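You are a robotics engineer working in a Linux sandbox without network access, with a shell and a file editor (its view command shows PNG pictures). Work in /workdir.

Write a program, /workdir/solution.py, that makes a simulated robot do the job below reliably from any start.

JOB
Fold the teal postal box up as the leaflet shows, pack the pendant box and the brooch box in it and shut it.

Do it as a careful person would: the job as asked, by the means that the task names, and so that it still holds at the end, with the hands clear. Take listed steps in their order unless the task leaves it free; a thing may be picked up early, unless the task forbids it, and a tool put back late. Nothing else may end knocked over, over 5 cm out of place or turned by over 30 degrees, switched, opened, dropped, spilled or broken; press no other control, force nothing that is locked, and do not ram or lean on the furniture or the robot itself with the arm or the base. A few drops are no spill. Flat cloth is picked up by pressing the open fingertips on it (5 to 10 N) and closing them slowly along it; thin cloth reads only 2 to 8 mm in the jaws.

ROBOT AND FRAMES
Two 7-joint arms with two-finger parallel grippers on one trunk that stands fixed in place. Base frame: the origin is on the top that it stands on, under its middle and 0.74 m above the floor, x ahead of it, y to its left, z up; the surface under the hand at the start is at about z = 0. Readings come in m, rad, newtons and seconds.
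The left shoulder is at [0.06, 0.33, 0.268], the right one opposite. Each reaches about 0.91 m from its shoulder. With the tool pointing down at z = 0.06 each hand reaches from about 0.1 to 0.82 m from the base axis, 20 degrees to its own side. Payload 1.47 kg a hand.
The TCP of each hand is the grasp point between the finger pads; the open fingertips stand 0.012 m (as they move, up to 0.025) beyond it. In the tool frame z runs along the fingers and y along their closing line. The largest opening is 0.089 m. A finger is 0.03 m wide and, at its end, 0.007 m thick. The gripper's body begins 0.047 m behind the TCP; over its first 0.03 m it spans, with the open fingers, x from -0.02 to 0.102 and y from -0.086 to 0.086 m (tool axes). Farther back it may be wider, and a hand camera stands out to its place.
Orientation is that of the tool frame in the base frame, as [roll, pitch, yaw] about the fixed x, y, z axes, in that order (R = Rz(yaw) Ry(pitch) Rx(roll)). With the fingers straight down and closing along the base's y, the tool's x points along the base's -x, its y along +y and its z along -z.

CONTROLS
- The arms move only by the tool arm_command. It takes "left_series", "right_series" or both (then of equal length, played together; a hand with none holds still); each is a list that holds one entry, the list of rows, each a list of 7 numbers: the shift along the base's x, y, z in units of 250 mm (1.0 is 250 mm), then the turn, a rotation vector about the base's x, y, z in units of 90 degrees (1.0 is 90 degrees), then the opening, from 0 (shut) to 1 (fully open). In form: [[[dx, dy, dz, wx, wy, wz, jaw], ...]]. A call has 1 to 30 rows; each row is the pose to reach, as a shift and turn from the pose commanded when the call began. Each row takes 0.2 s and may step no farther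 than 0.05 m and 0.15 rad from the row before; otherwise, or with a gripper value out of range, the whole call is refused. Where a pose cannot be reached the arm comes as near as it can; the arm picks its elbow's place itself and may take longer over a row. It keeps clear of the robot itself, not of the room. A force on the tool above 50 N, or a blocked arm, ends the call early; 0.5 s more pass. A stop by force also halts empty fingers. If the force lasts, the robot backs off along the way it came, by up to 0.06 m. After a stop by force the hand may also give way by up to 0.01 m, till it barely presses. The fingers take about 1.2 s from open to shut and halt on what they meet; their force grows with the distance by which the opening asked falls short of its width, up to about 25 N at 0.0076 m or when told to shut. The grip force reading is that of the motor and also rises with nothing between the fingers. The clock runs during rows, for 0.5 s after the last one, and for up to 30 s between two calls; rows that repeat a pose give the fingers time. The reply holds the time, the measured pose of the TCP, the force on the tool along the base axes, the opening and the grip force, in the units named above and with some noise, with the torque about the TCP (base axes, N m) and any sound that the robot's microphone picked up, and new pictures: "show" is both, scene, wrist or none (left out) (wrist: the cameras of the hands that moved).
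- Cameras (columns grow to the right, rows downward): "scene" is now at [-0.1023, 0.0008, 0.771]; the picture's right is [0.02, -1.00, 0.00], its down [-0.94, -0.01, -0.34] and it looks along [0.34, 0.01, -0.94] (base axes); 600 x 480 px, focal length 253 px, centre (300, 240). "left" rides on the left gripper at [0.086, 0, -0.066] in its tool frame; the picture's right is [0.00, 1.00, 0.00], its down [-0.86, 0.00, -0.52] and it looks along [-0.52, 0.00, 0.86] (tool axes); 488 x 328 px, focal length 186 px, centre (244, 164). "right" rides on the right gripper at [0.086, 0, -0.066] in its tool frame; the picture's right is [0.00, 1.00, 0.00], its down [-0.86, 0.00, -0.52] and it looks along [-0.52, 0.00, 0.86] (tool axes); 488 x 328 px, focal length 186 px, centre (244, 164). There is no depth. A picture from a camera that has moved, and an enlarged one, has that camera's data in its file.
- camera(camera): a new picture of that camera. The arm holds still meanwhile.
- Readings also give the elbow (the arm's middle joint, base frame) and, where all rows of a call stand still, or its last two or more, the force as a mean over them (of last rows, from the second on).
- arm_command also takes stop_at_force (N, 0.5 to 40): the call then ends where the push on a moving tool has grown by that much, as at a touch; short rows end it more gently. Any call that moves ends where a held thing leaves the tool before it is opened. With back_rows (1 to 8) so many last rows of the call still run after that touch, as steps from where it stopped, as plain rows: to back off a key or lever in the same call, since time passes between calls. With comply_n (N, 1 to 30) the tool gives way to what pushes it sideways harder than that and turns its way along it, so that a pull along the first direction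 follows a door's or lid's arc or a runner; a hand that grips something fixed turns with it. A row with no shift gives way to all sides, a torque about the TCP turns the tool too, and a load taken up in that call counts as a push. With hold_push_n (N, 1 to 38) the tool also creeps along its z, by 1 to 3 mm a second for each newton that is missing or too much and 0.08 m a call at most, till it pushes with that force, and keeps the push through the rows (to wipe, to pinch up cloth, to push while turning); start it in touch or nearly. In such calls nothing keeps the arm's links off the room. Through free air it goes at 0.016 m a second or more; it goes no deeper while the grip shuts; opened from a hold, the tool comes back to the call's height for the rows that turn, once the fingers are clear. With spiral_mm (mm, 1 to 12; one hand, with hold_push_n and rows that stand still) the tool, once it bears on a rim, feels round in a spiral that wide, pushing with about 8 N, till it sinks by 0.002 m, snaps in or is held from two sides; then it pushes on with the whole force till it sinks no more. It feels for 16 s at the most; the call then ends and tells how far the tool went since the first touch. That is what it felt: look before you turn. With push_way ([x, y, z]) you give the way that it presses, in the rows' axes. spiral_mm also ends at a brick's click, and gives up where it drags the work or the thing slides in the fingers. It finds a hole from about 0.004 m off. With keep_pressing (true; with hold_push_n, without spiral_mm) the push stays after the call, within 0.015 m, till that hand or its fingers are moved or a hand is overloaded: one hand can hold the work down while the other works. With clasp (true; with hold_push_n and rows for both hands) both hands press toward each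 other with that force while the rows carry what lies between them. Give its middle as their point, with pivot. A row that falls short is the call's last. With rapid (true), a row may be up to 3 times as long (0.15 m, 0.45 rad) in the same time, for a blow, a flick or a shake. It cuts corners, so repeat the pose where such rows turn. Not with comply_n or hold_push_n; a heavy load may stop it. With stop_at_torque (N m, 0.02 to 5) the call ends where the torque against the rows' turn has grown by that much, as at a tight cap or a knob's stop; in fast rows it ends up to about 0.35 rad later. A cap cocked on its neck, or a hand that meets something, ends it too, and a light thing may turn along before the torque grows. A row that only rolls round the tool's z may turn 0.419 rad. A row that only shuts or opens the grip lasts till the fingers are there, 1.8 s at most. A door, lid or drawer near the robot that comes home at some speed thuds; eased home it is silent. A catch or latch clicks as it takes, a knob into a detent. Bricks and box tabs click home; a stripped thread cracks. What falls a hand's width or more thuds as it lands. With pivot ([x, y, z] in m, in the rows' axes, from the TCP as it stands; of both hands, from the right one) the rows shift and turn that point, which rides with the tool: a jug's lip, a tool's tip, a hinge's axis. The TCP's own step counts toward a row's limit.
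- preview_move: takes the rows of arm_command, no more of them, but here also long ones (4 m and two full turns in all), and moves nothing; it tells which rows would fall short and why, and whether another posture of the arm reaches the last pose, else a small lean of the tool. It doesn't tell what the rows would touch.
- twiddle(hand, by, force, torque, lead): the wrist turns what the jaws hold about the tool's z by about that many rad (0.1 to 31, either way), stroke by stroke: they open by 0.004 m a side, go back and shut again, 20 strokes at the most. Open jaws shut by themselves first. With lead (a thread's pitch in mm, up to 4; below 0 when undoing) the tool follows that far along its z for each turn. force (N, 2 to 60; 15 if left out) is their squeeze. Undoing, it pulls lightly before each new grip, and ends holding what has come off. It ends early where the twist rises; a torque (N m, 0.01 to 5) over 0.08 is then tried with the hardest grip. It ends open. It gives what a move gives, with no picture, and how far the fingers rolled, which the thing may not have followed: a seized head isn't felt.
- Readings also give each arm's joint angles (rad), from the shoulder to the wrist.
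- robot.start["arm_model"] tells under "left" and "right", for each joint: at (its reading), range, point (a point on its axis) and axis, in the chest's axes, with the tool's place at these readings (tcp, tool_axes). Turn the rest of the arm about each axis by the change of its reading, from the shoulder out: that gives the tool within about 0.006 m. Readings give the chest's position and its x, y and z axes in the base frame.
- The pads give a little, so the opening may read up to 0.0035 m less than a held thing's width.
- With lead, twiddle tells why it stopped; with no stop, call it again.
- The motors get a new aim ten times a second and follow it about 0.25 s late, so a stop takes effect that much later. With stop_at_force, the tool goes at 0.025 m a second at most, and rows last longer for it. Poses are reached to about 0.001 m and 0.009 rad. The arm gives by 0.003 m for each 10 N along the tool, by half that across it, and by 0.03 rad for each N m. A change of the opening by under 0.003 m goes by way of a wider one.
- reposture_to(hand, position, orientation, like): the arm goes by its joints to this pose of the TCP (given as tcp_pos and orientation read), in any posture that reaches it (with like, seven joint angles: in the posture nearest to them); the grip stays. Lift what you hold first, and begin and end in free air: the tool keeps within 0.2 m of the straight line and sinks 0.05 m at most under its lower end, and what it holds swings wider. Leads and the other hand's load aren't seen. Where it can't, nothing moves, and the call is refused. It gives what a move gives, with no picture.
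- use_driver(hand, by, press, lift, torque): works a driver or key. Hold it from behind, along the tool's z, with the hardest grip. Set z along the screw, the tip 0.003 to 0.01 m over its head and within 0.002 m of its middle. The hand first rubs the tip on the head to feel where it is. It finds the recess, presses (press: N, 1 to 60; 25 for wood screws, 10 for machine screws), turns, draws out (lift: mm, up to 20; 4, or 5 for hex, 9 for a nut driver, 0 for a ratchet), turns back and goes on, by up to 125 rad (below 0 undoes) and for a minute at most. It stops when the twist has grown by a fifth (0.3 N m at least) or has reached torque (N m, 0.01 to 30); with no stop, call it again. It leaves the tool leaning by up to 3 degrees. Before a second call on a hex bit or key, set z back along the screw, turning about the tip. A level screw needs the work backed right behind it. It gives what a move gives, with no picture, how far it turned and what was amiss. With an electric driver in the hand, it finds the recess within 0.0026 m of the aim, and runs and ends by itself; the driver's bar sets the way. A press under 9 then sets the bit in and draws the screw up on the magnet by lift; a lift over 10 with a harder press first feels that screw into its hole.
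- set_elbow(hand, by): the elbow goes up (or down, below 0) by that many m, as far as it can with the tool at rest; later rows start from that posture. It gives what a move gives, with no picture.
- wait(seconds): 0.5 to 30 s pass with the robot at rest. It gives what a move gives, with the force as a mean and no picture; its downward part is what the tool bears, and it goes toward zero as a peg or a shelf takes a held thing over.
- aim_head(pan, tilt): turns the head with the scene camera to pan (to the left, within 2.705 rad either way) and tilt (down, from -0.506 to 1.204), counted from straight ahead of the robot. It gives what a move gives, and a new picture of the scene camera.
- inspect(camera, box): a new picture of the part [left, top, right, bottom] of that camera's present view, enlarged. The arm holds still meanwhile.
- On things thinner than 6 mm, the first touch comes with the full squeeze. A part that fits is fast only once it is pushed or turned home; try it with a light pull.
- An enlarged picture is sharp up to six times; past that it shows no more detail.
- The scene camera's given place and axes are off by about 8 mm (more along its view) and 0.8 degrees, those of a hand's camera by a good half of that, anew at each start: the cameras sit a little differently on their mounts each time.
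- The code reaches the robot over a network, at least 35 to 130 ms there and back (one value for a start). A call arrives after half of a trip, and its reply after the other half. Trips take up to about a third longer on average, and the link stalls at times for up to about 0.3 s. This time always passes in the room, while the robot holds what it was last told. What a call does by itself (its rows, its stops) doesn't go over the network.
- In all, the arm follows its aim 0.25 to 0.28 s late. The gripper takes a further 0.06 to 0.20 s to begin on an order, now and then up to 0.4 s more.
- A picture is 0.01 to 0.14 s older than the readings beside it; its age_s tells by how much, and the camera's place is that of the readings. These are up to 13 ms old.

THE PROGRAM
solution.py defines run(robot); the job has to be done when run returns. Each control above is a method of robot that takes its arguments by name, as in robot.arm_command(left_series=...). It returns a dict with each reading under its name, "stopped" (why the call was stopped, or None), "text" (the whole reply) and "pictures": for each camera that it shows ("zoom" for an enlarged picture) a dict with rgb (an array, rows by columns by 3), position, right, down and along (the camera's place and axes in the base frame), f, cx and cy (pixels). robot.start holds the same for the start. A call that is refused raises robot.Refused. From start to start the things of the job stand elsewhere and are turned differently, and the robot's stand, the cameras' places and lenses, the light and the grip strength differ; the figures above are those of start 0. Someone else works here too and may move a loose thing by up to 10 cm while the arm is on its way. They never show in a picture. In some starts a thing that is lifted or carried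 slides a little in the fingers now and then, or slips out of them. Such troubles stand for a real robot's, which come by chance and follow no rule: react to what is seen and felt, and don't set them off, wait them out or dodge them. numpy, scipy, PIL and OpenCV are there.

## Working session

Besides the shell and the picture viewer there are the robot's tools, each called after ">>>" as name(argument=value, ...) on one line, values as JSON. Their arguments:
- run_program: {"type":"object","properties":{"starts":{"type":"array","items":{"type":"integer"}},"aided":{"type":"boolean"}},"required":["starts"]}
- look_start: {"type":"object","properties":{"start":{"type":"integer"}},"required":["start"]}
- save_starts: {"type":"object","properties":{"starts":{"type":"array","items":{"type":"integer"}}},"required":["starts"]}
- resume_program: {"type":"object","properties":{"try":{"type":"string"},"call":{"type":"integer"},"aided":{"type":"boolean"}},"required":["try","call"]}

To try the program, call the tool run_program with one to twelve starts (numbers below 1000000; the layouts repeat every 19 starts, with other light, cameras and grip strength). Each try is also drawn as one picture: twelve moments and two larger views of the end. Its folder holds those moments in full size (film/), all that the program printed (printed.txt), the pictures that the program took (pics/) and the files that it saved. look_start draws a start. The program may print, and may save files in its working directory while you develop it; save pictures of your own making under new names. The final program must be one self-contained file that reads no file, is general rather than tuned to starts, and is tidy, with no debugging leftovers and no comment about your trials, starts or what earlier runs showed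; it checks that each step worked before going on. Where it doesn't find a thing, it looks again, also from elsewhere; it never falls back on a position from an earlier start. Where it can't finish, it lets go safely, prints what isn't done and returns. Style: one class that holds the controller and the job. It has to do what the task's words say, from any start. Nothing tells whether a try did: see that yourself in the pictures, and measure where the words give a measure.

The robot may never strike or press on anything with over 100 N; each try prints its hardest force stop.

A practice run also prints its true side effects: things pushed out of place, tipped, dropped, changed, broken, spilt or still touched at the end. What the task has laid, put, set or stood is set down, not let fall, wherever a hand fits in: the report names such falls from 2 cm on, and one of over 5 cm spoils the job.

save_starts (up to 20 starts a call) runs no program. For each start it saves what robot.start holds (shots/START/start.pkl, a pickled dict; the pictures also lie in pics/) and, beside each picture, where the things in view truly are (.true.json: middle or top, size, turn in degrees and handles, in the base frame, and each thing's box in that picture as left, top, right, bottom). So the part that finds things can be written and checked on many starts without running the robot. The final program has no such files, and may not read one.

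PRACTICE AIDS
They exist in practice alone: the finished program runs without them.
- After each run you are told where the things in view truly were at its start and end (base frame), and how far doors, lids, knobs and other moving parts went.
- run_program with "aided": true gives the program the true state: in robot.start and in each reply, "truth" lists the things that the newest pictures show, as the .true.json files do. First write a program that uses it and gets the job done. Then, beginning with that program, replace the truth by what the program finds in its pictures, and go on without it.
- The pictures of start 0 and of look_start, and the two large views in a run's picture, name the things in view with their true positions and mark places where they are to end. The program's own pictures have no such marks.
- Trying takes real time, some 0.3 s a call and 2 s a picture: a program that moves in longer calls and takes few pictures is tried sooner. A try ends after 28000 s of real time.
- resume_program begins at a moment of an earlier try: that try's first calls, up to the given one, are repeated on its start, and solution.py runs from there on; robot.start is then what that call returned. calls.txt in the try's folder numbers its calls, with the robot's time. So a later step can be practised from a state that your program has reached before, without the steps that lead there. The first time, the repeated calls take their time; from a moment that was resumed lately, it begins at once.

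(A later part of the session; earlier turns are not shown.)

```bash
cd /workdir; cat src/i_job.py
```

```text
    # Looking

    def views(self, cameras=('scene', *HANDS)):
        return [self.see(camera) for camera in cameras]

    def head_view(self, pan):
        return self.see('scene', self.call('aim_head', pan=pan, tilt=1.2)['pictures']['scene'])

    def look(self, thing=BOX, shapes=(), **cameras):
        """Bring a thing's pose up to date, if need be by searching from elsewhere.

        Gives how far it is from where it was thought to be; no end far if the arms had to move.
        """
        thought = self.poses[thing]
        if self.find(thing, self.views(**cameras), shapes):
            return np.inf if thought is None else pose_distance(thought, self.poses[thing])
        for skip in range(0, 10, 2):
            self.rest(skip)
            views = [self.head_view(pan) for pan in ((0.6, -0.6, 0.0) if skip else (0.0,))]
            if self.find(thing, views + self.views(HANDS), shapes):
                return np.inf
        raise Setback(f'the {thing} is not to be seen')

    def box_has_moved(self):
        """Look at the box with the arms as they are; whether it is seen to be elsewhere."""
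        thought = self.pose
        return self.find(BOX, self.views()) and pose_distance(thought, self.pose) > 8

    def survey(self):
        """Find the table, the walls, the leaflet and the things; gives the views taken."""
        pictures = [self.robot.start['pictures']['scene'],
                    self.call('aim_head', pan=0.0, tilt=1.2)['pictures']['scene']]
        for _ in range(2):
            views = [self.see('scene', picture) for picture in pictures]
            self.find_table(views)
        fits = [self.refine(BOX, views, pose) for pose in self.guesses(BOX, views)]
        if fits:
            self.refine(BOX, views, max(fits, key=QUALITY).pose, cameras=['scene'])
        self.find(BOX, views)
        if self.find_leaflet(views) < 0.3:
            views += [self.head_view(pan) for pan in (2.2, 1.0, -2.2, -1.0, 0.0)]
            self.find_leaflet(views)
        for item in ITEMS:
            self.find(item, views)
        self.rest()
        if self.pose is None:
            self.look()
        return views

    def calibrate(self, overview):
        """Learn how the cameras sit on their mounts, from views of the blank from all sides."""
        for _ in range(3):
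            mounts, views = dict(self.mounts), [self.see('scene')]
            for hand, (side, height) in itertools.product(HANDS, ((0, 80), (120, 240), (240, 140))):
                options = [Option(None, [way((u, v, height), tool(side + aside), OPEN)], None)
                           for u, v in ((0, 50), (0, 130), (0, -30), (80, 50), (-80, 50))
                           for aside in (0, 35, -35)]
                task = Task('view', options, [self.folds], False)
                plan = self.rate(task, self.pose[None], 30, [hand])[1][0]
                if plan and self.approach(plan.postures, plan.balls):
                    views.append(self.see(hand))
            self.rest()
            views = [self.masked(view, BOX) for view in (*views, self.see('scene'))]
            fit = self.refine(BOX, views, self.pose, cameras=list(self.mounts),
                              reaches=(24, 12, 8, 5, 3, 2))
            if fit.quality > 0.7:
                self.note(BOX, fit.pose)
                self.find_table([*overview, views[-1]])
                self.find_leaflet([*overview, views[-1]])
                return
            self.mounts = mounts
            self.look()
        raise Setback('the cameras do not agree on where the blank is')

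    # Moving the small boxes

    @staticmethod
    def item_grips(item, lean, lengthwise, off_middle):
        """Ways to take a small box, with the width that each one grips."""
        width = ITEMS[item][lengthwise]
        return [(way((*(off_middle - lean / 5) * ray(camera + behind), 4 + 15 * sin(lean)),
                     tool(camera, camera + behind, lean), min(width + 24, OPEN)), width)
                for camera in np.array([90, 270]) - 90 * lengthwise
                for behind in ((0, 180) if lean else (0,))]

    @staticmethod
    def errand(grip, poses, heights, base):
        """The way from above a small box, through its poses, to above where it is set down."""
        return [lifted(placed(grip, pose), height) for pose, height in zip(
            (poses[0], poses[0], *poses, poses[-1], poses[-1]), (95, 0, *heights, base, 95))]

    def carry_heights(self, item, poses):
        """How high a small box must be held to clear the other things, and no higher."""
        things = np.concatenate([self.surface(thing, pose)[::2]
                                 for thing, pose in self.poses.items()
                                 if thing != item and pose is not None])
        heights = np.full(poses.shape[:-1], 165)
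        for level in (100, 50, 46, 20, 5):
            higher = cKDTree(np.r_[things[things[:, 2] > level, :2], [(1e4, 0)]])
            heights[higher.query(poses[..., :2])[0] > 85] = level + 5
        return heights

    def errands(self, item, kinds, spots, bearings, costs, base):
        """Plans, the best first, to take a small box to one of some spots."""
        start, ignore = self.poses[item], [item, *self.contents()]
        shares = np.linspace(0, 1, 20)[:, None, None]
        for kind, style in itertools.product(kinds, STYLES):
            found = []
            for hand, (grip, width) in itertools.product(HANDS, self.item_grips(item, *kind)):
                pick = [placed(point, start[None]) for point in (lifted(grip, 95), grip)]
                if self.track(hand, pick, style, ignore)[2].min() < 5:
                    continue
                changes = wrap(bearings - np.degrees(np.arctan2(*pick[0].axes[0, 1::-1, 0])))
                changes = [change for change in (*changes, *changes - 360 * np.sign(changes))
                           if abs(change) < (100 if len(bearings) > 2 else 290)]
                cases = np.array(list(itertools.product(range(len(spots)), changes,
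                                                        (0, 90, -90, 180, -180))))
                which = cases[:, 0].astype(int)
                shift = np.c_[spots[which] - start[:2], cases[:, 1]]
                aside = shift[:, [1, 0, 2]] * [1, -1, 0] * cases[:, 2:]
                poses = start + shares * shift + np.sin(np.pi * shares) * aside / (
                    np.linalg.norm(shift[:, :2], axis=1, keepdims=True) + 1)
                heights = self.carry_heights(item, poses)
                first, balls, room = self.track(hand, self.errand(grip, poses, heights, base),
                                                style, ignore)
                swept = np.array([self.box_room(self.rim(item), some, ITEMS) for some in poses])
                room = np.min([room.min(1), self.box_gap(balls, 55).min(1),
                               swept.min(0) + np.maximum(8 - swept[0], 0)], 0)
                score = (costs[which] + np.linalg.norm(np.diff(poses, axis=0), axis=2).sum(0)
                         + 8 * heights.mean(0) - 25 * np.minimum(room, 20) + 1e6 * (room < 5))
                i = score.argmin()
                if room[i] >= 5:
                    found.append(Errand(score[i], hand, first[i], balls[i], grip, width,
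                                        poses[:, i]))
            yield from sorted(found, key=lambda errand: errand.score)[:2]

    def transfer(self, item, kinds, spots, bearings, costs, base=0):
        """Take a small box to one of some spots, low over the table; whether a hand can."""
        for _ in range(5):
            for errand in self.errands(item, kinds, spots, bearings, costs, base):
                if self.approach({errand.hand: errand.posture}, errand.balls):
                    break
            else:
                return False
            hand, poses = errand.hand, errand.poses
            self.set_jaws(hand, errand.grip.opening)
            if self.look(item, cameras=[hand]) < 15:
                break
        else:
            raise Setback(f'the {item} does not stay in its place')
        poses = poses + np.linspace(pose_change(poses[0], self.poses[item]), 0, len(poses))
        grip = placed(errand.grip, poses[0])
        try:
            self.move(hand, [lifted(grip, 95)])
            self.move(hand, [grip], 5, rest=1, stop_at_force=15)
            self.pinch(hand, errand.width)
            if not self.convey(item, errand, poses, base):
                self.convey(item, errand, poses[::-1], 0)
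                raise Setback(f'the place for the {item} has changed')
        finally:
            self.set_jaws(hand, min(self.measured(hand).opening + 8, OPEN))
            self.rise(hand, 100)
            self.set_jaws(hand, OPEN)
            self.look(item, cameras=[hand])
        return True

    def convey(self, item, errand, poses, base):
        """Carry a gripped small box through poses and set it down; whether its place is free."""
        hand, heights = errand.hand, self.carry_heights(item, poses)
        path = self.errand(errand.grip._replace(opening=0), poses, heights, base)
        self.move(hand, path[2:-2], 25, 6, holding=True)
        self.note(item, poses[-1])
        self.pinch(hand, errand.width)
        if base and self.box_has_moved():
            return False
        try:
            self.move(hand, [lifted(path[-2], 10)], 5, holding=True, stop_at_force=10)
        except Setback:
            self.aim[hand] = self.aim[hand]._replace(opening=0)
            self.move(hand, path[-3:-2], 10)
            self.find(BOX, self.views())
            return False
        self.move(hand, path[-2:-1], 3, rest=2, holding=True)
        return True

    def drags(self, item):
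        """Plans, each with its cost, to press on a small box and drag it into the open."""
        start, half = self.poses[item], np.divide(ITEMS[item], (2, 2, 1))
        pulls = np.array([(*far * ray(bearing), 0) for far in (0, 50, 90) for bearing in BEARINGS])
        space = self.box_room(self.rim(item), start + pulls, [item])
        off_box = cKDTree(self.surface(BOX, self.pose)[:, :2]).query((start + pulls)[:, :2])[0]
        pulls = pulls[pulls.any(1) & (space > min(space[0] + 10, 25))
                      & (off_box > 60) & (off_box[0] > 20)]
        costs = np.linalg.norm((start + pulls)[:, :2] - MIDDLE, axis=1) / 10
        spots = list(itertools.product((0, -1, 1), (0, -1, 1), [1])) * (half - (8, 8, 0))
        presses = [touching(spot, UP, tool(toward + roll, toward, lean), 4)
                   for lean in (0, 25, 45, 62) for spot in place(spots, start)
                   for toward in range(0, 360, 30) for roll in range(0, 360, 90)]
        tips, axes, _ = map(np.array, zip(*presses))
        for k, hand, style in itertools.product(np.argsort(costs)[:4], HANDS, STYLES):
            path = [Way(tips + share * pulls[k] + back * (UP - axes[..., 2]), axes, 4)
                    for share, back in ((0, 55), (0, 25), (0, 0), (0.5, 0), (1, 0), (1, 55))]
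            first, balls, room = self.track(hand, path, style, [item])
            room = np.minimum(room, self.box_gap(balls, 10)).clip(max=20)
            cost = costs[k] + 4 * abs(first[:, 0]) + 8 * axes[:, 2, 2] - room.min(1) - room.mean(1)
            i = cost.argmin()
            if room[i].min() > 0:
                yield cost[i], hand, first[i], balls[i], [Way(point.tip[i], axes[i], 4)
                                                          for point in path]

    def draw_out(self, item):
        """Drag a small box away from whatever keeps the hands from gripping it, if one can."""
        for _, hand, posture, balls, path in sorted(self.drags(item), key=lambda plan: plan[0])[:8]:
            if self.approach({hand: posture}, balls):
                break
        else:
            return
        above, _, start, _, end, _ = path
        press = {'hold_push_n': 8, 'push_way': [0, 0, -1]}
        try:
            self.move(hand, [above], rest=2)
            self.move(hand, [lifted(start, 3)], 5, stop_at_force=10)
            self.move(hand, [start], rest=7, **press)
            self.move(hand, [end], 8, **press)
        finally:
            now = self.measured(hand)
            self.move(hand, [lifted(now, 5), shifted(now, above.tip - start.tip)], 15)
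            self.look(item)

    def free_spots(self, item):
        """Spots with room for a small box, and which of them each hand reaches with ease."""
        poses = np.array(list(itertools.product(range(100, 760, 50), range(-700, 750, 50), [0.0])))
        ring = np.array([(*65 * ray(angle), 5) for angle in range(0, 360, 45)])
        box = cKDTree(self.surface(BOX, self.pose)[:, :2])
        poses = poses[(self.box_room(ring, poses, [item]) > 10) & (box.query(poses[:, :2])[0] > 90)]
        reached = []
        for hand in HANDS:
            rooms = [self.track(hand, [placed(way((0, 0, z), tool(camera), 76), poses)
                                       for z in (100, 4)], STYLES[0], [item])[2].min(1)
                     for camera in (0, 90, 180, 270)]
            far = np.linalg.norm(poses[:, :2] - self.arms[hand]['points'][0, :2], axis=1)
            reached.append((np.sort(rooms, 0)[-2] > 20) & (far < 680))
        return poses[:, :2], np.array(reached)

    def deliver(self, item, kinds, goals, *details):
        """Transfer a small box; where no hand can, first get it to where it is easier to reach."""
        if self.transfer(item, kinds, goals, *details):
            return
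        spots, reached = self.free_spots(item)
        hands = reached.sum(0) * (np.linalg.norm(spots - self.poses[item][:2], axis=1) > 40)
        spots = spots[hands >= hands.max(initial=1)]
        costs = 2 * cKDTree(goals).query(spots)[0]
        best = np.argsort(costs)[:25]
        if not (len(best) and self.transfer(item, GRIPS, spots[best], BEARINGS, costs[best])):
            self.draw_out(item)
        if not self.transfer(item, kinds, goals, *details):
            raise Setback(f'no hand can take the {item} where it is to go')

    def clear_away(self, item):
        """Set a small box aside, out of the space that the folding needs."""
        def remoteness(spots):
            return np.linalg.norm(spots[..., None, :2] - [self.pose[:2], MIDDLE], axis=-1).min(-1)

        self.look(item, cameras=['scene'])
        spots, reached = self.free_spots(item)
        enough = min(380, remoteness(spots[reached.any(0)]).max() - 60)
        if remoteness(self.poses[item]) < enough:
            costs = 5 * np.maximum(480 - remoteness(spots), 0)
            order = np.argsort(costs + np.linalg.norm(spots - self.poses[item][:2], axis=1))
            best = np.concatenate([order[(mine & (remoteness(spots) > enough + 10))[order]][:15]
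                                   for mine in reached])
            self.deliver(item, GRIPS, spots[best], BEARINGS, costs[best])

    def clear_table(self):
        """Set the small boxes aside, with a few tries; the job may also do without."""
        for item in ITEMS:
            for _ in range(4 * (item not in self.contents())):
                try:
                    self.clear_away(item)
                    break
                except Setback as setback:
                    print(f'  setback: {setback}')

    def pack_task(self, item, u, shape):
        paths = [[way((u, 0, z), tool(camera), 60) for z in (self.hover(shape), 7)]
                 for camera in (0, 180)]
        options = [Option(None, path, partial(self.pack, item, u)) for path in paths]
        packed = self.contents()
        done = item in packed and (len(packed) == len(ITEMS) or abs(
            local(self.poses[item], self.pose)[0] - u) < 9)
        return Task(f'pack the {item}', options, [shape], done)

    def pack(self, item, u, *_):
        upright = GRIPS[:1 if item == 'pendant box' else 2]
        self.deliver(item, upright, place(np.array([(u, 0, 0)]), self.pose)[:, :2],
                     self.pose[2] + np.array([0, 180]), np.zeros(1), CARD)

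    # Moving the postal box

    def shift(self, stages):
        """Slide the box to a place where the hands can do the next tasks."""
        self.bad_places.append(self.pose)
        view = self.see('scene')
        for item in set(ITEMS) - set(self.contents()):
            self.check_on(item, view)
        poses, grips, graph = self.carry_map()
        count, flat = len(poses), grips[0][1].tip[2] <= CARD
        here = pose_distance(poses, self.pose).argmin()
        target = self.best_place(stages, poses, dijkstra(graph, False, here)[:count])
        if target is None:
            self.forget_setbacks()
            self.clear_table()
            raise Setback('there is no place where the next step can be done')
        costs, onward = dijkstra(graph, False, target, return_predecessors=True)
        idle = 0
        while pose_distance(self.pose, poses[target]) > (12 if flat else 7) and idle < 3:
            before = self.pose
            detours = np.tile(pose_distance(poses, self.pose), len(grips))
            scores = np.where(detours < 45, 3 * detours + costs[count:], np.inf)
            for node in count + np.argsort(scores)[:min(np.isfinite(scores).sum(), 60)]:
                (hand, grip), leg = grips[node // count - 1], []
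                while node >= count:
                    leg.append(poses[node % count])
                    node = onward[node]
                if self.carry(hand, grip, np.array(leg[len(leg) > 1:]), flat):
                    break
            else:
                raise Setback('the box cannot be carried on from here')
            if flat and self.next_task(stages[0], 7):
                return
            idle += 0.2 + (pose_distance(before, self.pose) < 10)

    def carry(self, hand, grip, leg, flat):
        """Slide the box through poses, as far as one grip allows; whether it allows any."""
        distance = pose_distance(self.pose, leg)
        if distance[-1] < 5:
            return False
        if flat:
            # Pressed card slips under the fingers, so it is drawn in short pulls that overshoot.
            leg = leg[:max(np.cumprod(distance < 130).sum(), 1)]
            more = pose_change(self.pose, leg[-1]) * min(0.7, 25 / (distance[len(leg) - 1] + 1))
            leg = np.r_[leg, leg[-1:] + more]
        ends = [placed(point, self.pose[None]) for point in (raised(grip, self.hover()), grip)]
        first, balls, room = self.track(hand, ends + [placed(grip, pose[None]) for pose in leg],
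                                        STYLES[0], self.contents())
        _, above, exits = self.track(hand, [placed(raised(grip, self.hover()), leg)], STYLES[0],
                                     self.contents())
        if room[0, :3].min() < 4:
            return False
        leg = leg[:max(np.cumprod((room[0, 2:] > 4) & (exits[:, 0] > 4)).sum(), 1)]
        if not self.approach({hand: first[0]}, np.r_[balls[0, :len(leg) + 2], above[len(leg) - 1]]):
            return False
        if self.look() > 12:
            return True
        try:
            self.go(hand, [raised(grip, self.hover()), lifted(grip, 8 if flat else 45)])
            if flat:
                self.go(hand, [lifted(grip, -1)], 5)
                self.move(hand, [self.aim[hand]], rest=3, hold_push_n=12)
                self.move(hand, [placed(grip, pose) for pose in leg], 12, 4, hold_push_n=12)
            else:
                self.go(hand, [lifted(grip, 1)], 5, stop_at_force=12)
                self.pinch(hand, CARD)
                shut = lifted(grip, 1)._replace(opening=0)
                self.move(hand, [placed(shut, pose) for pose in leg], 16, 5, rest=1, holding=True)
                self.set_jaws(hand, grip.opening)
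            self.note(BOX, self.pose + pose_change(self.pose, leg[-1]) * (0.6 if flat else 1))
        finally:
            self.rise(hand, self.hover())
            self.look()
        return True

    # The job

    def steps(self):
        """The leaflet's steps and the packing, in order, each a stage of tasks in any order."""
        return {
            'stand the sides up': [partial(self.side_task, name) for name in SIDE],
            'turn the ears in': [partial(self.ear_task, name, end, 79)
                                 for name in SIDE for end in ('front', 'back')],
            'square the sides': [partial(self.straighten_task, name) for name in SIDE],
            'raise the front wall': [self.curl_task],
            'lock the inner wall': [self.lock_task],
            'square the back ears': [partial(self.ear_task, name, 'back', 84) for name in SIDE],
            'raise the back wall': [self.back_wall_task],
            'fold the wings and the flap': [*(partial(self.wing_task, name) for name in SIDE),
                                            self.flap_task],
            'set the body down': [self.lower_task],
            'pack the small boxes': [partial(self.pack_task, item, u)
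                                     for item, u in zip(ITEMS, (-30, 44))],
            'shut the lid': [self.shut_task]}

    def perform(self, task, plan):
        print(f'{task.name} with the {plan.hand} hand')
        if not self.approach(plan.postures, plan.balls):
            self.barred[plan.hand].append(plan.postures[plan.hand])
            raise Setback('the arms find no way past each other')
        if self.look() > 12:
            return
        self.tries[task.name] += 1
        try:
            plan.option.act(plan.hand, plan.option.hold)
        finally:
            self.rise(plan.hand, plan.option.path[-1].tip[2])
            if plan.option.hold:
                self.rise(OTHER[plan.hand], plan.option.hold[0].tip[2])
            self.look(BOX, task.shapes)

    def forget_setbacks(self):
        self.barred, self.bad_places = {hand: [] for hand in HANDS}, []

    def open_tasks(self, stage):
        return [task for task in (build(dict(self.folds)) for build in stage) if not task.done]

    def next_task(self, stage, least=5):
        """An open task that can be done where the box stands, with its plan."""
        for task in sorted(self.open_tasks(stage), key=lambda task: self.tries[task.name] // 2):
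            (room,), (plan,) = self.rate(task, self.pose[None], 20)
            if room > least:
                return task, plan
        return None

    def work_through(self, stages):
        """Do the first stage's tasks, each till it is seen to be done.

        One that keeps failing is tried in another posture, and then with the box elsewhere.
        """
        self.forget_setbacks()
        self.tries, here = Counter(), Counter()
        for _ in range(10 + 3 * len(stages[0])):
            if not self.open_tasks(stages[0]):
                return
            try:
                task, plan = self.next_task(stages[0]) or (None, None)
                if task is None or here[task.name] >= 4:
                    here.clear()
                    self.shift(stages)
                    continue
                here[task.name] += 1
                if here[task.name] > 1:
                    self.barred[plan.hand].append(plan.postures[plan.hand])
                self.perform(task, plan)
            except Setback as setback:
                print(f'  setback: {setback}')
        if tasks := self.open_tasks(stages[0]):
            raise Setback('could not ' + ' and '.join(task.name for task in tasks))

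    def withdraw(self):
        """Let go of whatever is held, and take the hands clear of the work."""
        for hand in HANDS:
            if self.measured(hand).tip[2] < 90:
                self.rise(hand, 100)
        with suppress(Setback):
            self.rest()

    def run(self):
        steps = self.steps()
        try:
            self.calibrate(self.survey())
            self.clear_table()
            for name in list(steps):
                self.work_through(list(steps.values()))
                del steps[name]
            print('The postal box is folded, packed and shut.')
        except Exception as trouble:  # whatever went wrong, the hands must still withdraw
            print(f'Stopped: {trouble}.\nNot done: {", ".join(steps)}.')
        self.withdraw()


def run(robot):
    BoxFolder(robot).run()
```

```bash
cd /workdir; cat src/c_arms.py src/f_motion.py src/g_plan.py; cat dev.py
```

```text
    # Arms and clearances

    def read_arm(self, hand):
        model, chest = self.robot.start['arm_model'][hand], self.robot.start['chest position']
        points = (np.array(model['point']) + chest) * 1000
        axes = np.array(model['axis'])
        axes /= np.linalg.norm(axes, axis=1, keepdims=True)
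        twists = np.zeros((7, 4, 4))
        twists[:, :3, :3] = np.cross(np.eye(3), axes[:, None])
        twists[:, :3, 3] = np.cross(points, axes)
        end = np.eye(4)
        end[:3, :3] = Rotation.from_matrix(np.transpose(model['tool_axes'])).as_matrix()
        end[:3, 3] = (np.array(model['tcp']) + chest) * 1000
        return {'points': points, 'axes': axes, 'twists': twists, 'end': end,
                'at': np.array(model['at']), 'range': np.array(model['range'])}

    def links(self, hand, joints):
        """Points and directions of the joints' axes, the TCP and the tool's axes."""
        arm, frame, points, axes = self.arms[hand], np.eye(4), [], []
        for i, twist in enumerate(arm['twists']):
            angle = (joints[:, i] - arm['at'][i])[:, None, None]
            frame = frame @ (np.eye(4) + np.sin(angle) * twist
                             + (1 - np.cos(angle)) * (twist @ twist))
            points.append(frame[:, :3, :3] @ arm['points'][i] + frame[:, :3, 3])
            axes.append(frame[:, :3, :3] @ arm['axes'][i])
        frame = frame @ arm['end']
        return np.stack(points, 1), np.stack(axes, 1), frame[:, :3, 3], frame[:, :3, :3]

    @staticmethod
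    def jacobian(points, axes, tcp):
        """How fast each joint shifts (in m) and turns (in rad) the tool."""
        return np.concatenate([np.cross(axes, tcp[:, None] - points) / 1000, axes], 2)

    def follow(self, hand, joints, point, rounds=3, free=np.ones(7)):
        """Joint angles at a way point, by least joint motion, as the robot itself moves."""
        tcp = point.tip - point.axes[..., 2] * finger_reach(point.opening)
        for done in range(rounds + 1):
            points, axes, at, now = self.links(hand, joints)
            miss = np.c_[(tcp - at) / 1000, np.radians(turn_between(now, point.axes))]
            if done == rounds or np.abs(miss).max() < 3e-4:
                break
            rates = self.jacobian(points, axes, at) * free[:, None]
            square = np.swapaxes(rates, 1, 2) @ rates + 1e-5 * np.eye(6)
            step = (rates @ np.linalg.solve(square, miss[..., None]))[..., 0]
            joints = joints + step * np.minimum(1, 0.4 / np.abs(step).max(1, keepdims=True))
        return joints, np.abs(miss).max(1) < 4e-3

    def posture(self, hand, point, style=(0, 0)):
        """Joint angles at a way point; style is the elbow's swivel and the forearm's roll."""
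        tip, axes = np.reshape(point.tip, (-1, 3)), np.reshape(point.axes, (-1, 3, 3))
        out = tip - 270 * axes[:, :, 2] - self.arms[hand]['points'][0]
        bearing = np.arctan2(out[:, 1], out[:, 0])
        far = np.hypot(out[:, 0], out[:, 1])
        joints = np.zeros((len(tip), 7))
        joints[:, 0] = SIDE[hand] * bearing - style[0]
        joints[:, 1] = np.interp(far, (200, 700), (-0.4, 0.8))
        joints[:, 2], joints[:, 4] = style
        joints[:, 3] = np.interp(far, (200, 700), (2.9, 1.4))
        joints[:, 5] = np.interp(far, (200, 700), (0.6, 1.0))
        camera = np.arctan2(axes[:, 1, 0], axes[:, 0, 0])
        joints[:, 6] = SIDE[hand] * (bearing - camera) + style[1]
        joints, found = self.follow(hand, joints, Way(tip, axes, point.opening), 12,
                                    np.arange(7) != 2)
        joints[:, ::2] = wrap(joints[:, ::2], 2 * np.pi)
        return joints, found

    def joint_room(self, hand, joints):
        """What is left, in rad, before a joint limit or a stretched, singular or barred posture."""
        low, high = self.arms[hand]['range'].T
        room = np.minimum(joints - low, high - joints)
        room[:, 3] = 2 * np.minimum(room[:, 3], joints[:, 3] - 0.82)
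        rates = self.jacobian(*self.links(hand, joints)[:3])
        weakest = np.sqrt(np.abs(np.linalg.eigvalsh(np.swapaxes(rates, 1, 2) @ rates)[:, 0]))
        return np.min([room.min(1), 5 * (weakest - 0.015),
                       *(np.abs(joints - barred).max(1) - 0.15 for barred in self.barred[hand])], 0)

    @staticmethod
    def hand_balls(point):
        """Balls that fill the gripper; the first four are the fingers."""
        half, back = point.opening / 2, finger_reach(point.opening)
        balls = [(0, s * (half + 4), -z, 15) for z in (12, 34) for s in (-1, 1)]
        balls += [(0, s * (half + 24), -54, 18) for s in (-1, 1)]
        balls += [(0, s * (half / 2 + 32), -back - 55, 20) for s in (-1, 1)]
        balls += [(x, y, z - back, r) for x, y, z, r in (
            (1, -24, -73, 28), (1, 24, -73, 28), (1, -22, -102, 30), (1, 22, -102, 30),
            (0, 0, -132, 42), (0, 0, -172, 42), (0, 0, -212, 43), (0, 0, -254, 44),
            (-42, 0, -93, 21), (-42, 0, -110, 21), (88, 0, -83, 27), (54, 0, -108, 20))]
        balls = np.array(balls, float)
        middles = balls[:, :3] @ np.swapaxes(point.axes, -1, -2) + point.tip[..., None, :]
        return np.concatenate([middles, balls[:, 3:] + 0 * middles[..., :1]], -1)

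    @staticmethod
    def arm_balls(hand, points, axes):
        """Seventeen balls that fill the arm; the first five are its foot and shoulder."""
        shoulder, upper, elbow, wrist = (points[:, i] for i in (1, 2, 3, 4))
        hump, along = -SIDE[hand] * axes, SIDE[hand] * axes[:, 4]
        balls = [(shoulder - UP * z, r) for z, r in ((245, 62), (170, 52), (90, 54), (0, 58))]
        balls += [(shoulder - 85 * hump[:, 1], 56),
                  (0.7 * shoulder + 0.3 * upper - 75 * hump[:, 1], 58),
                  (0.5 * shoulder + 0.5 * upper - 25 * hump[:, 1], 58),
                  (0.2 * shoulder + 0.8 * upper, 52), (elbow, 56), (elbow + 75 * hump[:, 3], 60),
                  (wrist - 270 * along + 35 * hump[:, 3], 58)]
        balls += [(wrist - d * along, 46) for d in (210, 160, 110)]
        balls += [(wrist - 60 * along + 35 * hump[:, 5], 44), (wrist + 55 * hump[:, 5], 42),
                  (wrist, 42)]
        return np.stack([np.c_[middle, np.full(len(points), r)] for middle, r in balls], 1)

    def balls(self, hand, joints, opening):
        """Balls that fill an arm and its gripper, for each set of joint angles."""
        points, axes, tcp, now = self.links(hand, joints)
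        point = Way(tcp + now[..., 2] * finger_reach(opening), now, opening)
        return np.concatenate([self.arm_balls(hand, points, axes), self.hand_balls(point)], 1)

    def balls_now(self, hand):
        return self.balls(hand, self.joints(hand), self.measured(hand).opening)[0]

    def leaflet_distance(self, points):
        width, depth, height, run = LEAFLET
        a, b, z = np.moveaxis(local(points, self.leaflet), -1, 0)
        front = (z * run - b * height) / np.hypot(run, height)
        beyond = np.stack([np.abs(a) - width / 2, np.max([front, b - depth, z - height], 0)])
        return np.linalg.norm(np.maximum(beyond, 0), axis=0) + np.minimum(beyond.max(0), 0)

    def beyond_edges(self, points):
        """How far points lie beyond the table's four edges."""
        a, b, _ = np.moveaxis(local(points, self.table), -1, 0)
        return np.stack([a, b, -a, -b], -1) - np.tile(TABLE, 2) / 2

    def room(self, balls, ignore=()):
        """The gap between balls and the walls, the leaflet, the mast and the small boxes."""
        points = balls[..., :3]
        x, y, z = np.moveaxis(points, -1, 0)
        leeway = 30 * (self.edge_heights < 1000)  # the things on a bench stand back from its edge
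        over_edges = np.maximum(leeway - self.beyond_edges(points),
                                z[..., None] - self.edge_heights)
        mast = np.min([np.hypot(x - MAST_SLANT * np.maximum(z - 120, 0), y) - 22,
                       np.maximum(np.hypot(x, y) - 52, z - 100),
                       block_distance(points, (-20, 0, 105), (92, 26, 17))], 0)
        flat = z + balls[..., 3] < CARD + 1  # flat card slides under the mast's foot
        distances = [over_edges.min(-1) - 8, np.where(flat, np.inf, mast)]
        if self.leaflet is not None:
            distances.append(self.leaflet_distance(points) - 6)
        distances += [block_distance(local(points, self.poses[item]), 0, np.divide(size, (2, 2, 1)))
                      for item, size in ITEMS.items()
                      if item not in ignore and self.poses[item] is not None]
        return (np.min(distances, 0) - balls[..., 3]).min(-1)

    def foot(self, hand):
        return np.array([(*self.arms[hand]['points'][0, :2], z, r)
                         for z, r in ((5, 68), (60, 54), (120, 52), (180, 54), (268, 58))])

    def clearance(self, hand, balls, ignore=()):
        """The gap between an arm and all that stands still, but for the postal box."""
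        wrist_down, fingers, palm = balls[..., 14:, :], balls[..., 17:21, :], balls[..., 21:, :]
        foot = self.foot(OTHER[hand])
        return np.min([self.room(balls[..., 4:, :], ignore),
                       gap(wrist_down, balls[..., :7, :]) - 12,
                       gap(balls[..., 7:, :], foot) - 8, gap(fingers, foot) - 36,
                       gap(palm, foot) - 22, (palm[..., 2] - palm[..., 3]).min(-1) + 15], 0)

    def box_gap(self, balls, above=0):
        """The gap between a wrist or gripper and those parts of the postal box above a height."""
        points, balls = self.surface(BOX, self.pose), balls[..., 14:, :]
        parts = cKDTree(points[points[:, 2] > above])
        return (parts.query(balls[..., :3], distance_upper_bound=100)[0] - balls[..., 3]).min(-1)

    def box_margins(self, points, poses, ignore=()):
        """The gaps from points of a box to the things about, the arms' feet and the table's rim."""
        balls = as_balls(place(points, poses))
        lying = np.where(points[:, 2] < 8, -self.beyond_edges(balls[..., :3]).max(-1), np.inf)
        feet = np.r_[self.foot('left'), self.foot('right')]
        return np.stack([self.room(balls, [*ignore, *self.contents()]), gap(balls, feet),
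                         lying.min(-1)], -1)

    def box_room(self, points, poses, ignore=()):
        return self.box_margins(points, poses, ignore).min(-1)

    # Motion

    def call(self, control, **arguments):
        try:
            reply = getattr(self.robot, control)(**arguments)
        except self.robot.Refused as refusal:
            raise Setback(f'{control} was refused: {refusal}') from refusal
        if 'left_tcp_pos' in reply:
            self.reading = reply
        self.clicks += ' '.join(re.findall('heard: .*', reply['text'])).count('click')
        for hand, reason in re.findall(r'(left|right) hand (out of reach.*)', reply['text']):
            self.barred[hand].append(self.joints(hand)[0])
            reply['stopped'] = reason
        return reply

    def move(self, hand, path, step=40, swing=7, rest=0, holding=False, **options):
        """Take a hand through way points in the base frame, by steps of a fifth of a second."""
        rows = spaced([self.aim[hand], *path], step, swing)[1:]
        rows += rows[-1:] * rest
        restarts = 0
        while rows:
            start = self.aim[hand]
            tcp = start.tip - start.axes[:, 2] * finger_reach(start.opening)
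            opening, series = start.opening, []
            for row in rows[:30]:
                # The gripper makes small changes by way of a wide opening, so they are left out.
                left = abs(rows[-1].opening - row.opening)
                if abs(row.opening - opening) >= 3.6 and not 0.01 < left < 3.6:
                    opening = row.opening
                shift = row.tip - row.axes[:, 2] * finger_reach(opening) - tcp
                series.append([*shift / 250, *turn_between(start.axes, row.axes) / 90,
                               np.clip(opening / OPEN, 0, 1)])
            reply = self.call('arm_command', **{f'{hand}_series': [np.array(series).tolist()]},
                              **options)
            if not reply['stopped']:
                self.aim[hand] = rows[len(series) - 1]._replace(opening=opening)
                rows = rows[len(series):]
                continue
            done = max(int((re.findall(r'row (\d+)', reply['stopped']) or [1])[0]) - 1, 0)
            helper, press = OTHER[hand], self.aim[OTHER[hand]]
            self.call('wait', seconds=0.6)
            self.aim = {each: self.measured(each) for each in HANDS}
            restarts += 1
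            if holding or restarts > 3 or 'held thing' not in reply['stopped']:
                raise Setback(f'the {hand} hand was stopped: {reply["stopped"]}')
            # A stop relaxes both arms, so a hand that held the box down has to press anew.
            if press.tip[2] < self.aim[helper].tip[2] - 2 and self.force(helper)[2] < 10:
                self.move(helper, [press], 5)
            rows = spaced([self.aim[hand], rows[done]], 10, swing)[1:] + rows[done + 1:]

    def go(self, hand, path, *pace, **options):
        """Take a hand through way points in the box frame."""
        self.move(hand, [placed(point, self.pose) for point in path], *pace, **options)

    def set_jaws(self, hand, opening, rest=1):
        self.move(hand, [self.aim[hand]._replace(opening=opening)], rest=rest)

    def rise(self, hand, height):
        """Loosen the fingers and lift the hand straight up, as far as it will go."""
        opening = max(self.aim[hand].opening + 6, self.measured(hand).opening + 4)
        loose = self.aim[hand]._replace(opening=np.clip(opening, 25, OPEN))
        path = [lifted(loose, 1), raised(loose, max(height, loose.tip[2]))]
        with suppress(Setback):
            self.move(hand, path, 25, rest=1)

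    def free_postures(self, hand):
        """Postures in the air, to pass through or to wait in; the first ones are for resting."""
        grid = np.array(list(itertools.product((0, -120, 120), (270, 360, 460), (330, 430, 220),
                                               (-10, 15, -35, 40, -60, 70, -85, 100))))
        camera, far, height, bearing = grid.T
        bearing = -SIDE[hand] * bearing
        tips = np.c_[self.arms[hand]['points'][0, :2] + far[:, None] * ray(bearing), height]
        joints, found = self.posture(hand, Way(tips, spin(bearing + camera) @ tool(0), OPEN))
        return joints[found & (self.joint_room(hand, joints) > 0.15)]

    def airspace(self, hand, joints, other):
        """The clearance of postures on the way, with the other arm's balls where they are."""
        balls = self.balls(hand, joints, self.aim[hand].opening)
        gaps = [self.clearance(hand, balls), gap(balls[:, 4:], other[4:]) - SHYNESS,
                (balls[:, 17:, 2] - balls[:, 17:, 3]).min(1) - 25]
        if self.pose is not None:
            gaps.append(self.box_gap(balls))
        return np.min(gaps, 0)

    def route(self, hand, ends, other):
        """Postures that lead from one to another, each straight from the last; None if none do."""
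< truncated lines 264-271 >
...its = np.minimum(room - 3, 20)
        usable = np.flatnonzero((room > 22) & (self.joint_room(hand, stops) > 0.1)
                                | (np.arange(len(stops)) < 8))
        lengths = np.linalg.norm((stops[:, None] - stops) * [3, 3, 2, 2, 1, 1, 0.6], axis=-1)

        def clear(first, second):
            first, second = np.broadcast_arrays(first, second)
            count = int(lengths[first, second].max() * 4) + 3
            joints = np.linspace(stops[first], stops[second], count, axis=1).reshape(-1, 7)
            room = np.concatenate([self.airspace(hand, joints[some], other)
                                   for some in batches(len(joints))]).reshape(len(first), -1)
            floor = np.minimum(np.minimum(limits[first], limits[second]), 20)
            return (room > np.maximum(floor, limits[:2].min())[:, None]).all(1)

        for pool in (usable[:2], usable[:8], usable):
            pairs = np.array(list(itertools.product(pool[clear(0, pool)], pool[clear(pool, 1)])))
            first, second = pairs.T
            pairs = pairs[np.argsort(lengths[0, first] + lengths[first, second]
                                     + lengths[second, 1], kind='stable')][:400]
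            for some in np.array_split(pairs, len(pairs) // 25 + 1):
                good = some[clear(*some.T)]
                if len(good):
                    return stops[[i for i in dict.fromkeys(good[0]) if i > 1] + [1]]
        return None

    def swing_through(self, hand, postures):
        """Go by the joints, in hops short enough to keep to the planned way."""
        for goal in postures:
            start = self.joints(hand)[0]
            count = int(np.abs((goal - start) * [1, 1, 1, 1, 0.7, 0.7, 0.5]).max() / 0.8) + 1
            for joints in np.linspace(start, goal, count + 1)[1:]:
                _, _, tcp, axes = self.links(hand, np.linspace(self.joints(hand)[0], joints, 6))
                opening = self.aim[hand].opening
                path = [Way(*point, opening)
                        for point in zip(tcp + axes[..., 2] * finger_reach(opening), axes)]
                try:
                    stopped = self.call(
                        'reposture_to', hand=hand, position=(tcp[-1] / 1000).tolist(),
                        orientation=Rotation.from_matrix(axes[-1]).as_euler('xyz').tolist(),
                        like=joints.tolist())['stopped']
                except Setback:
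                    self.move(hand, path[1:], 20, 4)
                    stopped = np.abs(self.joints(hand) - joints).max() > 0.25 and 'off its way'
                self.aim[hand] = path[-1]
                if stopped:
                    self.aim = {each: self.measured(each) for each in HANDS}
                    raise Setback(f'the {hand} arm was stopped: {stopped}')

    def travel(self, *legs):
        """Go to a series of (hand, posture), if the whole series is clear; whether it is."""
        now, routes = {hand: self.joints(hand) for hand in HANDS}, []
        for hand, goal in legs:
            other = self.balls(OTHER[hand], now[OTHER[hand]], self.aim[OTHER[hand]].opening)[0]
            routes.append(self.route(hand, np.r_[now[hand], [goal]], other))
            if routes[-1] is None:
                return False
            now[hand] = goal[None]
        for (hand, _), postures in zip(legs, routes):
            self.swing_through(hand, postures)
        return True

    def waiting_postures(self, hand, busy, wide):
        """A few postures, the nearest first, in which an arm keeps wide of the other's balls."""
        stops = np.r_[self.joints(hand), self.stops[hand]]
        busy = busy[..., 4:, :].reshape(-1, 4)
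        room = np.minimum(self.airspace(hand, stops, busy[:5]) + wide - 40,
                          gap(self.balls(hand, stops, OPEN)[:, 4:], busy))
        order = np.argsort(np.abs(stops - stops[0]).sum(1) + np.maximum(wide - room, 0))
        return stops[order[room[order] > 10][:30:6]]

    def rest(self, skip=0):
        """Draw the arms back, out of each other's way and of the scene camera's."""
        for hand in HANDS * 2:
            clear = self.airspace(hand, self.stops[hand], self.balls_now(OTHER[hand])) > 35
            for goal in self.stops[hand][clear][skip:][:2]:
                if np.abs(goal - self.joints(hand)).max() < 0.1 or self.travel((hand, goal)):
                    break

    def approach(self, goals, busy):
        """Bring the hands to postures, if they can; one without keeps clear of the busy balls."""
        def series():
            choices = [goals]
            for hand in set(HANDS) - set(goals):
                choices = [{**goals, hand: posture}
                           for posture in self.waiting_postures(hand, busy, 40)]
            for choice, order in itertools.product(choices, (HANDS, HANDS[::-1])):
                yield [(hand, choice[hand]) for hand in order]
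            for choice, first in itertools.product(choices[:1], goals):
                second = OTHER[first]
                ends = self.balls(first, np.r_[self.joints(first), [goals[first]]], OPEN)
                for aside in self.waiting_postures(second, ends, 120):
                    yield (second, aside), (first, choice[first]), (second, choice[second])

        if any(self.travel(*legs) for legs in series()):
            return True
        self.rest()
        return any(self.travel(*legs) for legs in series())

    # Planning

    def track(self, hand, points, style, ignore=()):
        """Follow way points, for many cases at once: first postures, balls and clearances."""
        first, reached = self.posture(hand, points[0], style)
        alive, joints = np.flatnonzero(reached), first[reached]
        balls = np.zeros((len(first), len(points), 37, 4), np.float32)
        room = np.full((len(first), len(points)), -np.inf)
        for i, point in enumerate(points):
            if not len(alive):
                break
            joints, found = self.follow(hand, joints, Way(point.tip[alive], point.axes[alive],
                                                          point.opening))
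            balls[alive, i] = self.balls(hand, joints, point.opening)
            room[alive, i] = np.minimum(self.clearance(hand, balls[alive, i], ignore),
                                        200 * (self.joint_room(hand, joints) - 0.06) * found)
            joints, alive = (part[room[alive, i] > 0] for part in (joints, alive))
        return first, balls, room

    def rate(self, task, poses, enough, hands=HANDS):
        """For each pose of the box, the clearance of the best way to do a task, and its plan."""
        sweep = np.stack([self.rim(BOX, shape) for shape in task.shapes])
        sweep = sweep[:, np.ptp(sweep, axis=0).max(1) > 1].reshape(-1, 3)
        limit = np.full(len(poses), enough)
        if len(sweep):
            limit = np.minimum(limit, self.box_room(thinned(sweep, 20), poses))
        packed, pace = self.contents(), (130, 30) if len(poses) > 1 else (40, 10)
        best, plans, tracks = np.zeros(len(poses)), [None] * len(poses), {}

        def tracked(hand, path, style):
            key = hand, id(path), style
            if key not in tracks:
                points = [placed(point, poses) for point in spaced(path, *pace)]
                first, balls, room = self.track(hand, points, style, packed)
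                low = [self.beyond_edges(point.tip).max(-1) for point in points
                       if point.tip[0, 2] < 4]
                tracks[key] = first, balls, np.min([room.min(1), *np.negative(low)], 0)
            return tracks[key]

        styles = [(work, hold) for work in STYLES for hold in STYLES if STYLES[0] in (work, hold)]
        for (style, hold_style), option, hand in itertools.product(styles, task.options, hands):
            if (best + 3 > limit).all() or not option.hold and hold_style != STYLES[0]:
                continue
            first, balls, room = tracked(hand, option.path, style)
            room, postures = np.minimum(room, limit), {hand: first}
            if option.hold and (room > best + 3).any():
                helper = OTHER[hand]
                postures[helper], held, held_room = tracked(helper, option.hold, hold_style)
                room = np.minimum(room, held_room)
                mine = np.flatnonzero(room > best + 3)
                one, two = balls[mine][:, :, None], held[mine][:, None]
                apart = np.minimum(gap(one[..., 4:17, :], two[..., 4:, :]),
                                   gap(one[..., 17:, :], two[..., 4:17, :]))
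                apart[:, 0, 0] -= SHYNESS
                room[mine] = np.minimum(room[mine], apart.min((1, 2)))
            for i in np.flatnonzero(room > best + 3):
                best[i] = room[i]
                plans[i] = Plan(option, hand, {k: v[i] for k, v in postures.items()}, balls[i])
        return best, plans

    def carry_grips(self):
        """Ways to take hold of the box: by a side that stands, or else by pressing on it."""
        walls = [s for name, s in SIDE.items() if self.folds[f'{name} side'] > 60]
        axes, origin = self.frames(BOX, (0, 0, 0))['floor']
        if walls:
            return [way(origin + axes @ (87 * s, 0, 22), tool(camera), 36)
                    for s in walls for camera in (90, 270)]
        return [way((0, v, CARD), tool(camera), 70) for v in (-100, 30, 160)
                for camera in (0, 90, 180, 270)]

    def carry_map(self):
        """Poses that the box may take, with a graph of the carries and new grips between them."""
        counts, steps = np.array([41, 41, 36]), np.array([25, 25, 10])
        cells = np.stack(np.indices(counts), -1).reshape(-1, 3)
        poses = self.pose + (cells - counts // 2) * steps
        points = thinned(self.rim(BOX), 20)
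        floors = np.minimum(12, self.box_margins(points, self.pose) - 2)
        keep = np.arange(len(poses))
        for few in (points[-1:], points[::12], points):
            margins = np.concatenate([self.box_margins(few, poses[keep[some]])
                                      for some in batches(len(keep))])
            free = (margins > floors).all(1)
            keep, room = keep[free], margins[free].min(1)
        poses, count = poses[keep], len(keep)
        torus = cKDTree(cells[keep], boxsize=[99, 99, counts[2]])
        first, second = torus.query_pairs(1.8, output_type='ndarray').T
        crowding = 1 + np.maximum(25 - room, 0) / 4
        lengths = (pose_distance(poses[first], poses[second])
                   * (crowding[first] + crowding[second]) / 2)
        grips = list(itertools.product(HANDS, self.carry_grips()))
        packed = self.contents()
        changes, edges = pose_change(poses[first], poses[second]), []
        for layer, (hand, grip) in enumerate(grips, 1):
            path = [placed(point, poses) for point in (raised(grip, self.hover()), grip)]
            joints, _, room = self.track(hand, path, STYLES[0], packed)
            good = room.min(1) > 10
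            linked = good[first] & good[second] & (abs(joints[first] - joints[second]).max(1) < 1)
            if grip.tip[2] <= CARD:
                # Pressed card turns as a pull at that point turns it, however the hand turns.
                lever = 45 - grip.tip[1]
                pull = ((changes[:, :2] * ray(poses[first, 2])).sum(1)
                        - grip.tip[1] * np.radians(changes[:, 2]))
                veer = np.degrees(lever * pull / (115 ** 2 + lever ** 2))
                linked &= abs(veer - changes[:, 2]) < 4
            edges.append((first[linked] + layer * count, second[linked] + layer * count,
                          lengths[linked]))
            good = np.flatnonzero(good)
            edges.append((good, good + layer * count, np.full(len(good), 120)))
        first, second, lengths = map(np.concatenate, zip(*edges))
        size = count * (len(grips) + 1)
        return poses, grips, sparse.csr_matrix((lengths, (first, second)), (size, size))

    def best_place(self, stages, poses, costs):
        """Which pose serves the most of the tasks to come, and the cheapest of those."""
        pool = np.flatnonzero(np.isfinite(costs) & np.all(
            [pose_distance(poses, pose) > 30 for pose in self.bad_places], 0))
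        pool = pool[np.argsort(costs[pool])]
        pool = pool[np.unique((np.linspace(0, 1, 500) ** 2 * (len(pool) - 1)).astype(int))]
        shape, chosen, flat = dict(self.folds), None, len(self.carry_grips()) > 4
        for stage in stages:
            tasks = [task for task in (build(shape) for build in stage) if not task.done]
            if not tasks:
                continue
            rooms = np.array([self.rate(task, poses[pool], 18)[0] for task in tasks])
            least = 15 if chosen is not None else np.clip(rooms.max(), 8, 12 if flat else 15)
            served = (rooms >= least).sum(0)
            if not served.any():
                break
            pool = pool[served >= (1 if flat else served.max())]
            chosen = pool[0]
            if flat or served.max() < len(tasks):
                break
            for task in tasks:
                shape = {name: angle if task.shapes[-1][name] == task.shapes[0][name]
                         else task.shapes[-1][name] for name, angle in shape.items()}
        return chosen

"offline helpers"
import glob,pickle,json,sys,time
import numpy as np
np.set_printoptions(precision=1,suppress=True,linewidth=200)
def load(extra=''):
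    fs=sorted(glob.glob('/workdir/src/[a-y]*.py')); g={'__name__':'sol'}
    src=''.join(open(f).read() for f in fs); open('/tmp/sol.py','w').write(src)
    exec(compile(src,'/tmp/sol.py','exec'),g); g['BoxFolder'].dev=lambda *a:None; return g
class Fake:
    class Refused(Exception): pass
    def __init__(s,n): s.start=pickle.load(open(f'/workdir/shots/{n}/start.pkl','rb'))
def truth(n,cam='scene'):
    T=json.load(open(f'/workdir/shots/{n}/pics/000_{cam}.true.json')); T=T if isinstance(T,list) else T.get('things',T)
    return {t['name']:t for t in T}
IDS=[i for i in range(19) if i!=15]
def sheet(ims,cols,out='/workdir/pics/a.png'):
    import cv2
    h=max(i.shape[0] for i in ims); w=max(i.shape[1] for i in ims); M=np.zeros((h*((len(ims)+cols-1)//cols),w*cols,3),np.uint8)
    for k,i in enumerate(ims): M[k//cols*h:k//cols*h+i.shape[0],k%cols*w:k%cols*w+i.shape[1]]=i if i.ndim==3 else i[...,None]
    cv2.imwrite(out,M[...,::-1])
def states(run):
    f=open(glob.glob(f'/workdir/runs/{run}*')[0]+'/states.pkl','rb'); L=[]
    try:
        while 1: L.append(pickle.load(f))
    except EOFError: return L
def restore(g,S,keep):
    import copy; keep=copy.deepcopy(keep); g.__dict__.update(keep); g.aim={h:S['Way'](*w) for h,w in keep['aim'].items()}
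def pair(a,b):
    D=np.linalg.norm(a[:,None,:3]-b[None,:,:3],axis=-1)-a[:,None,3]-b[None,:,3]; i,j=np.unravel_index(D.argmin(),D.shape); return int(D.min()),int(i),int(j)
```

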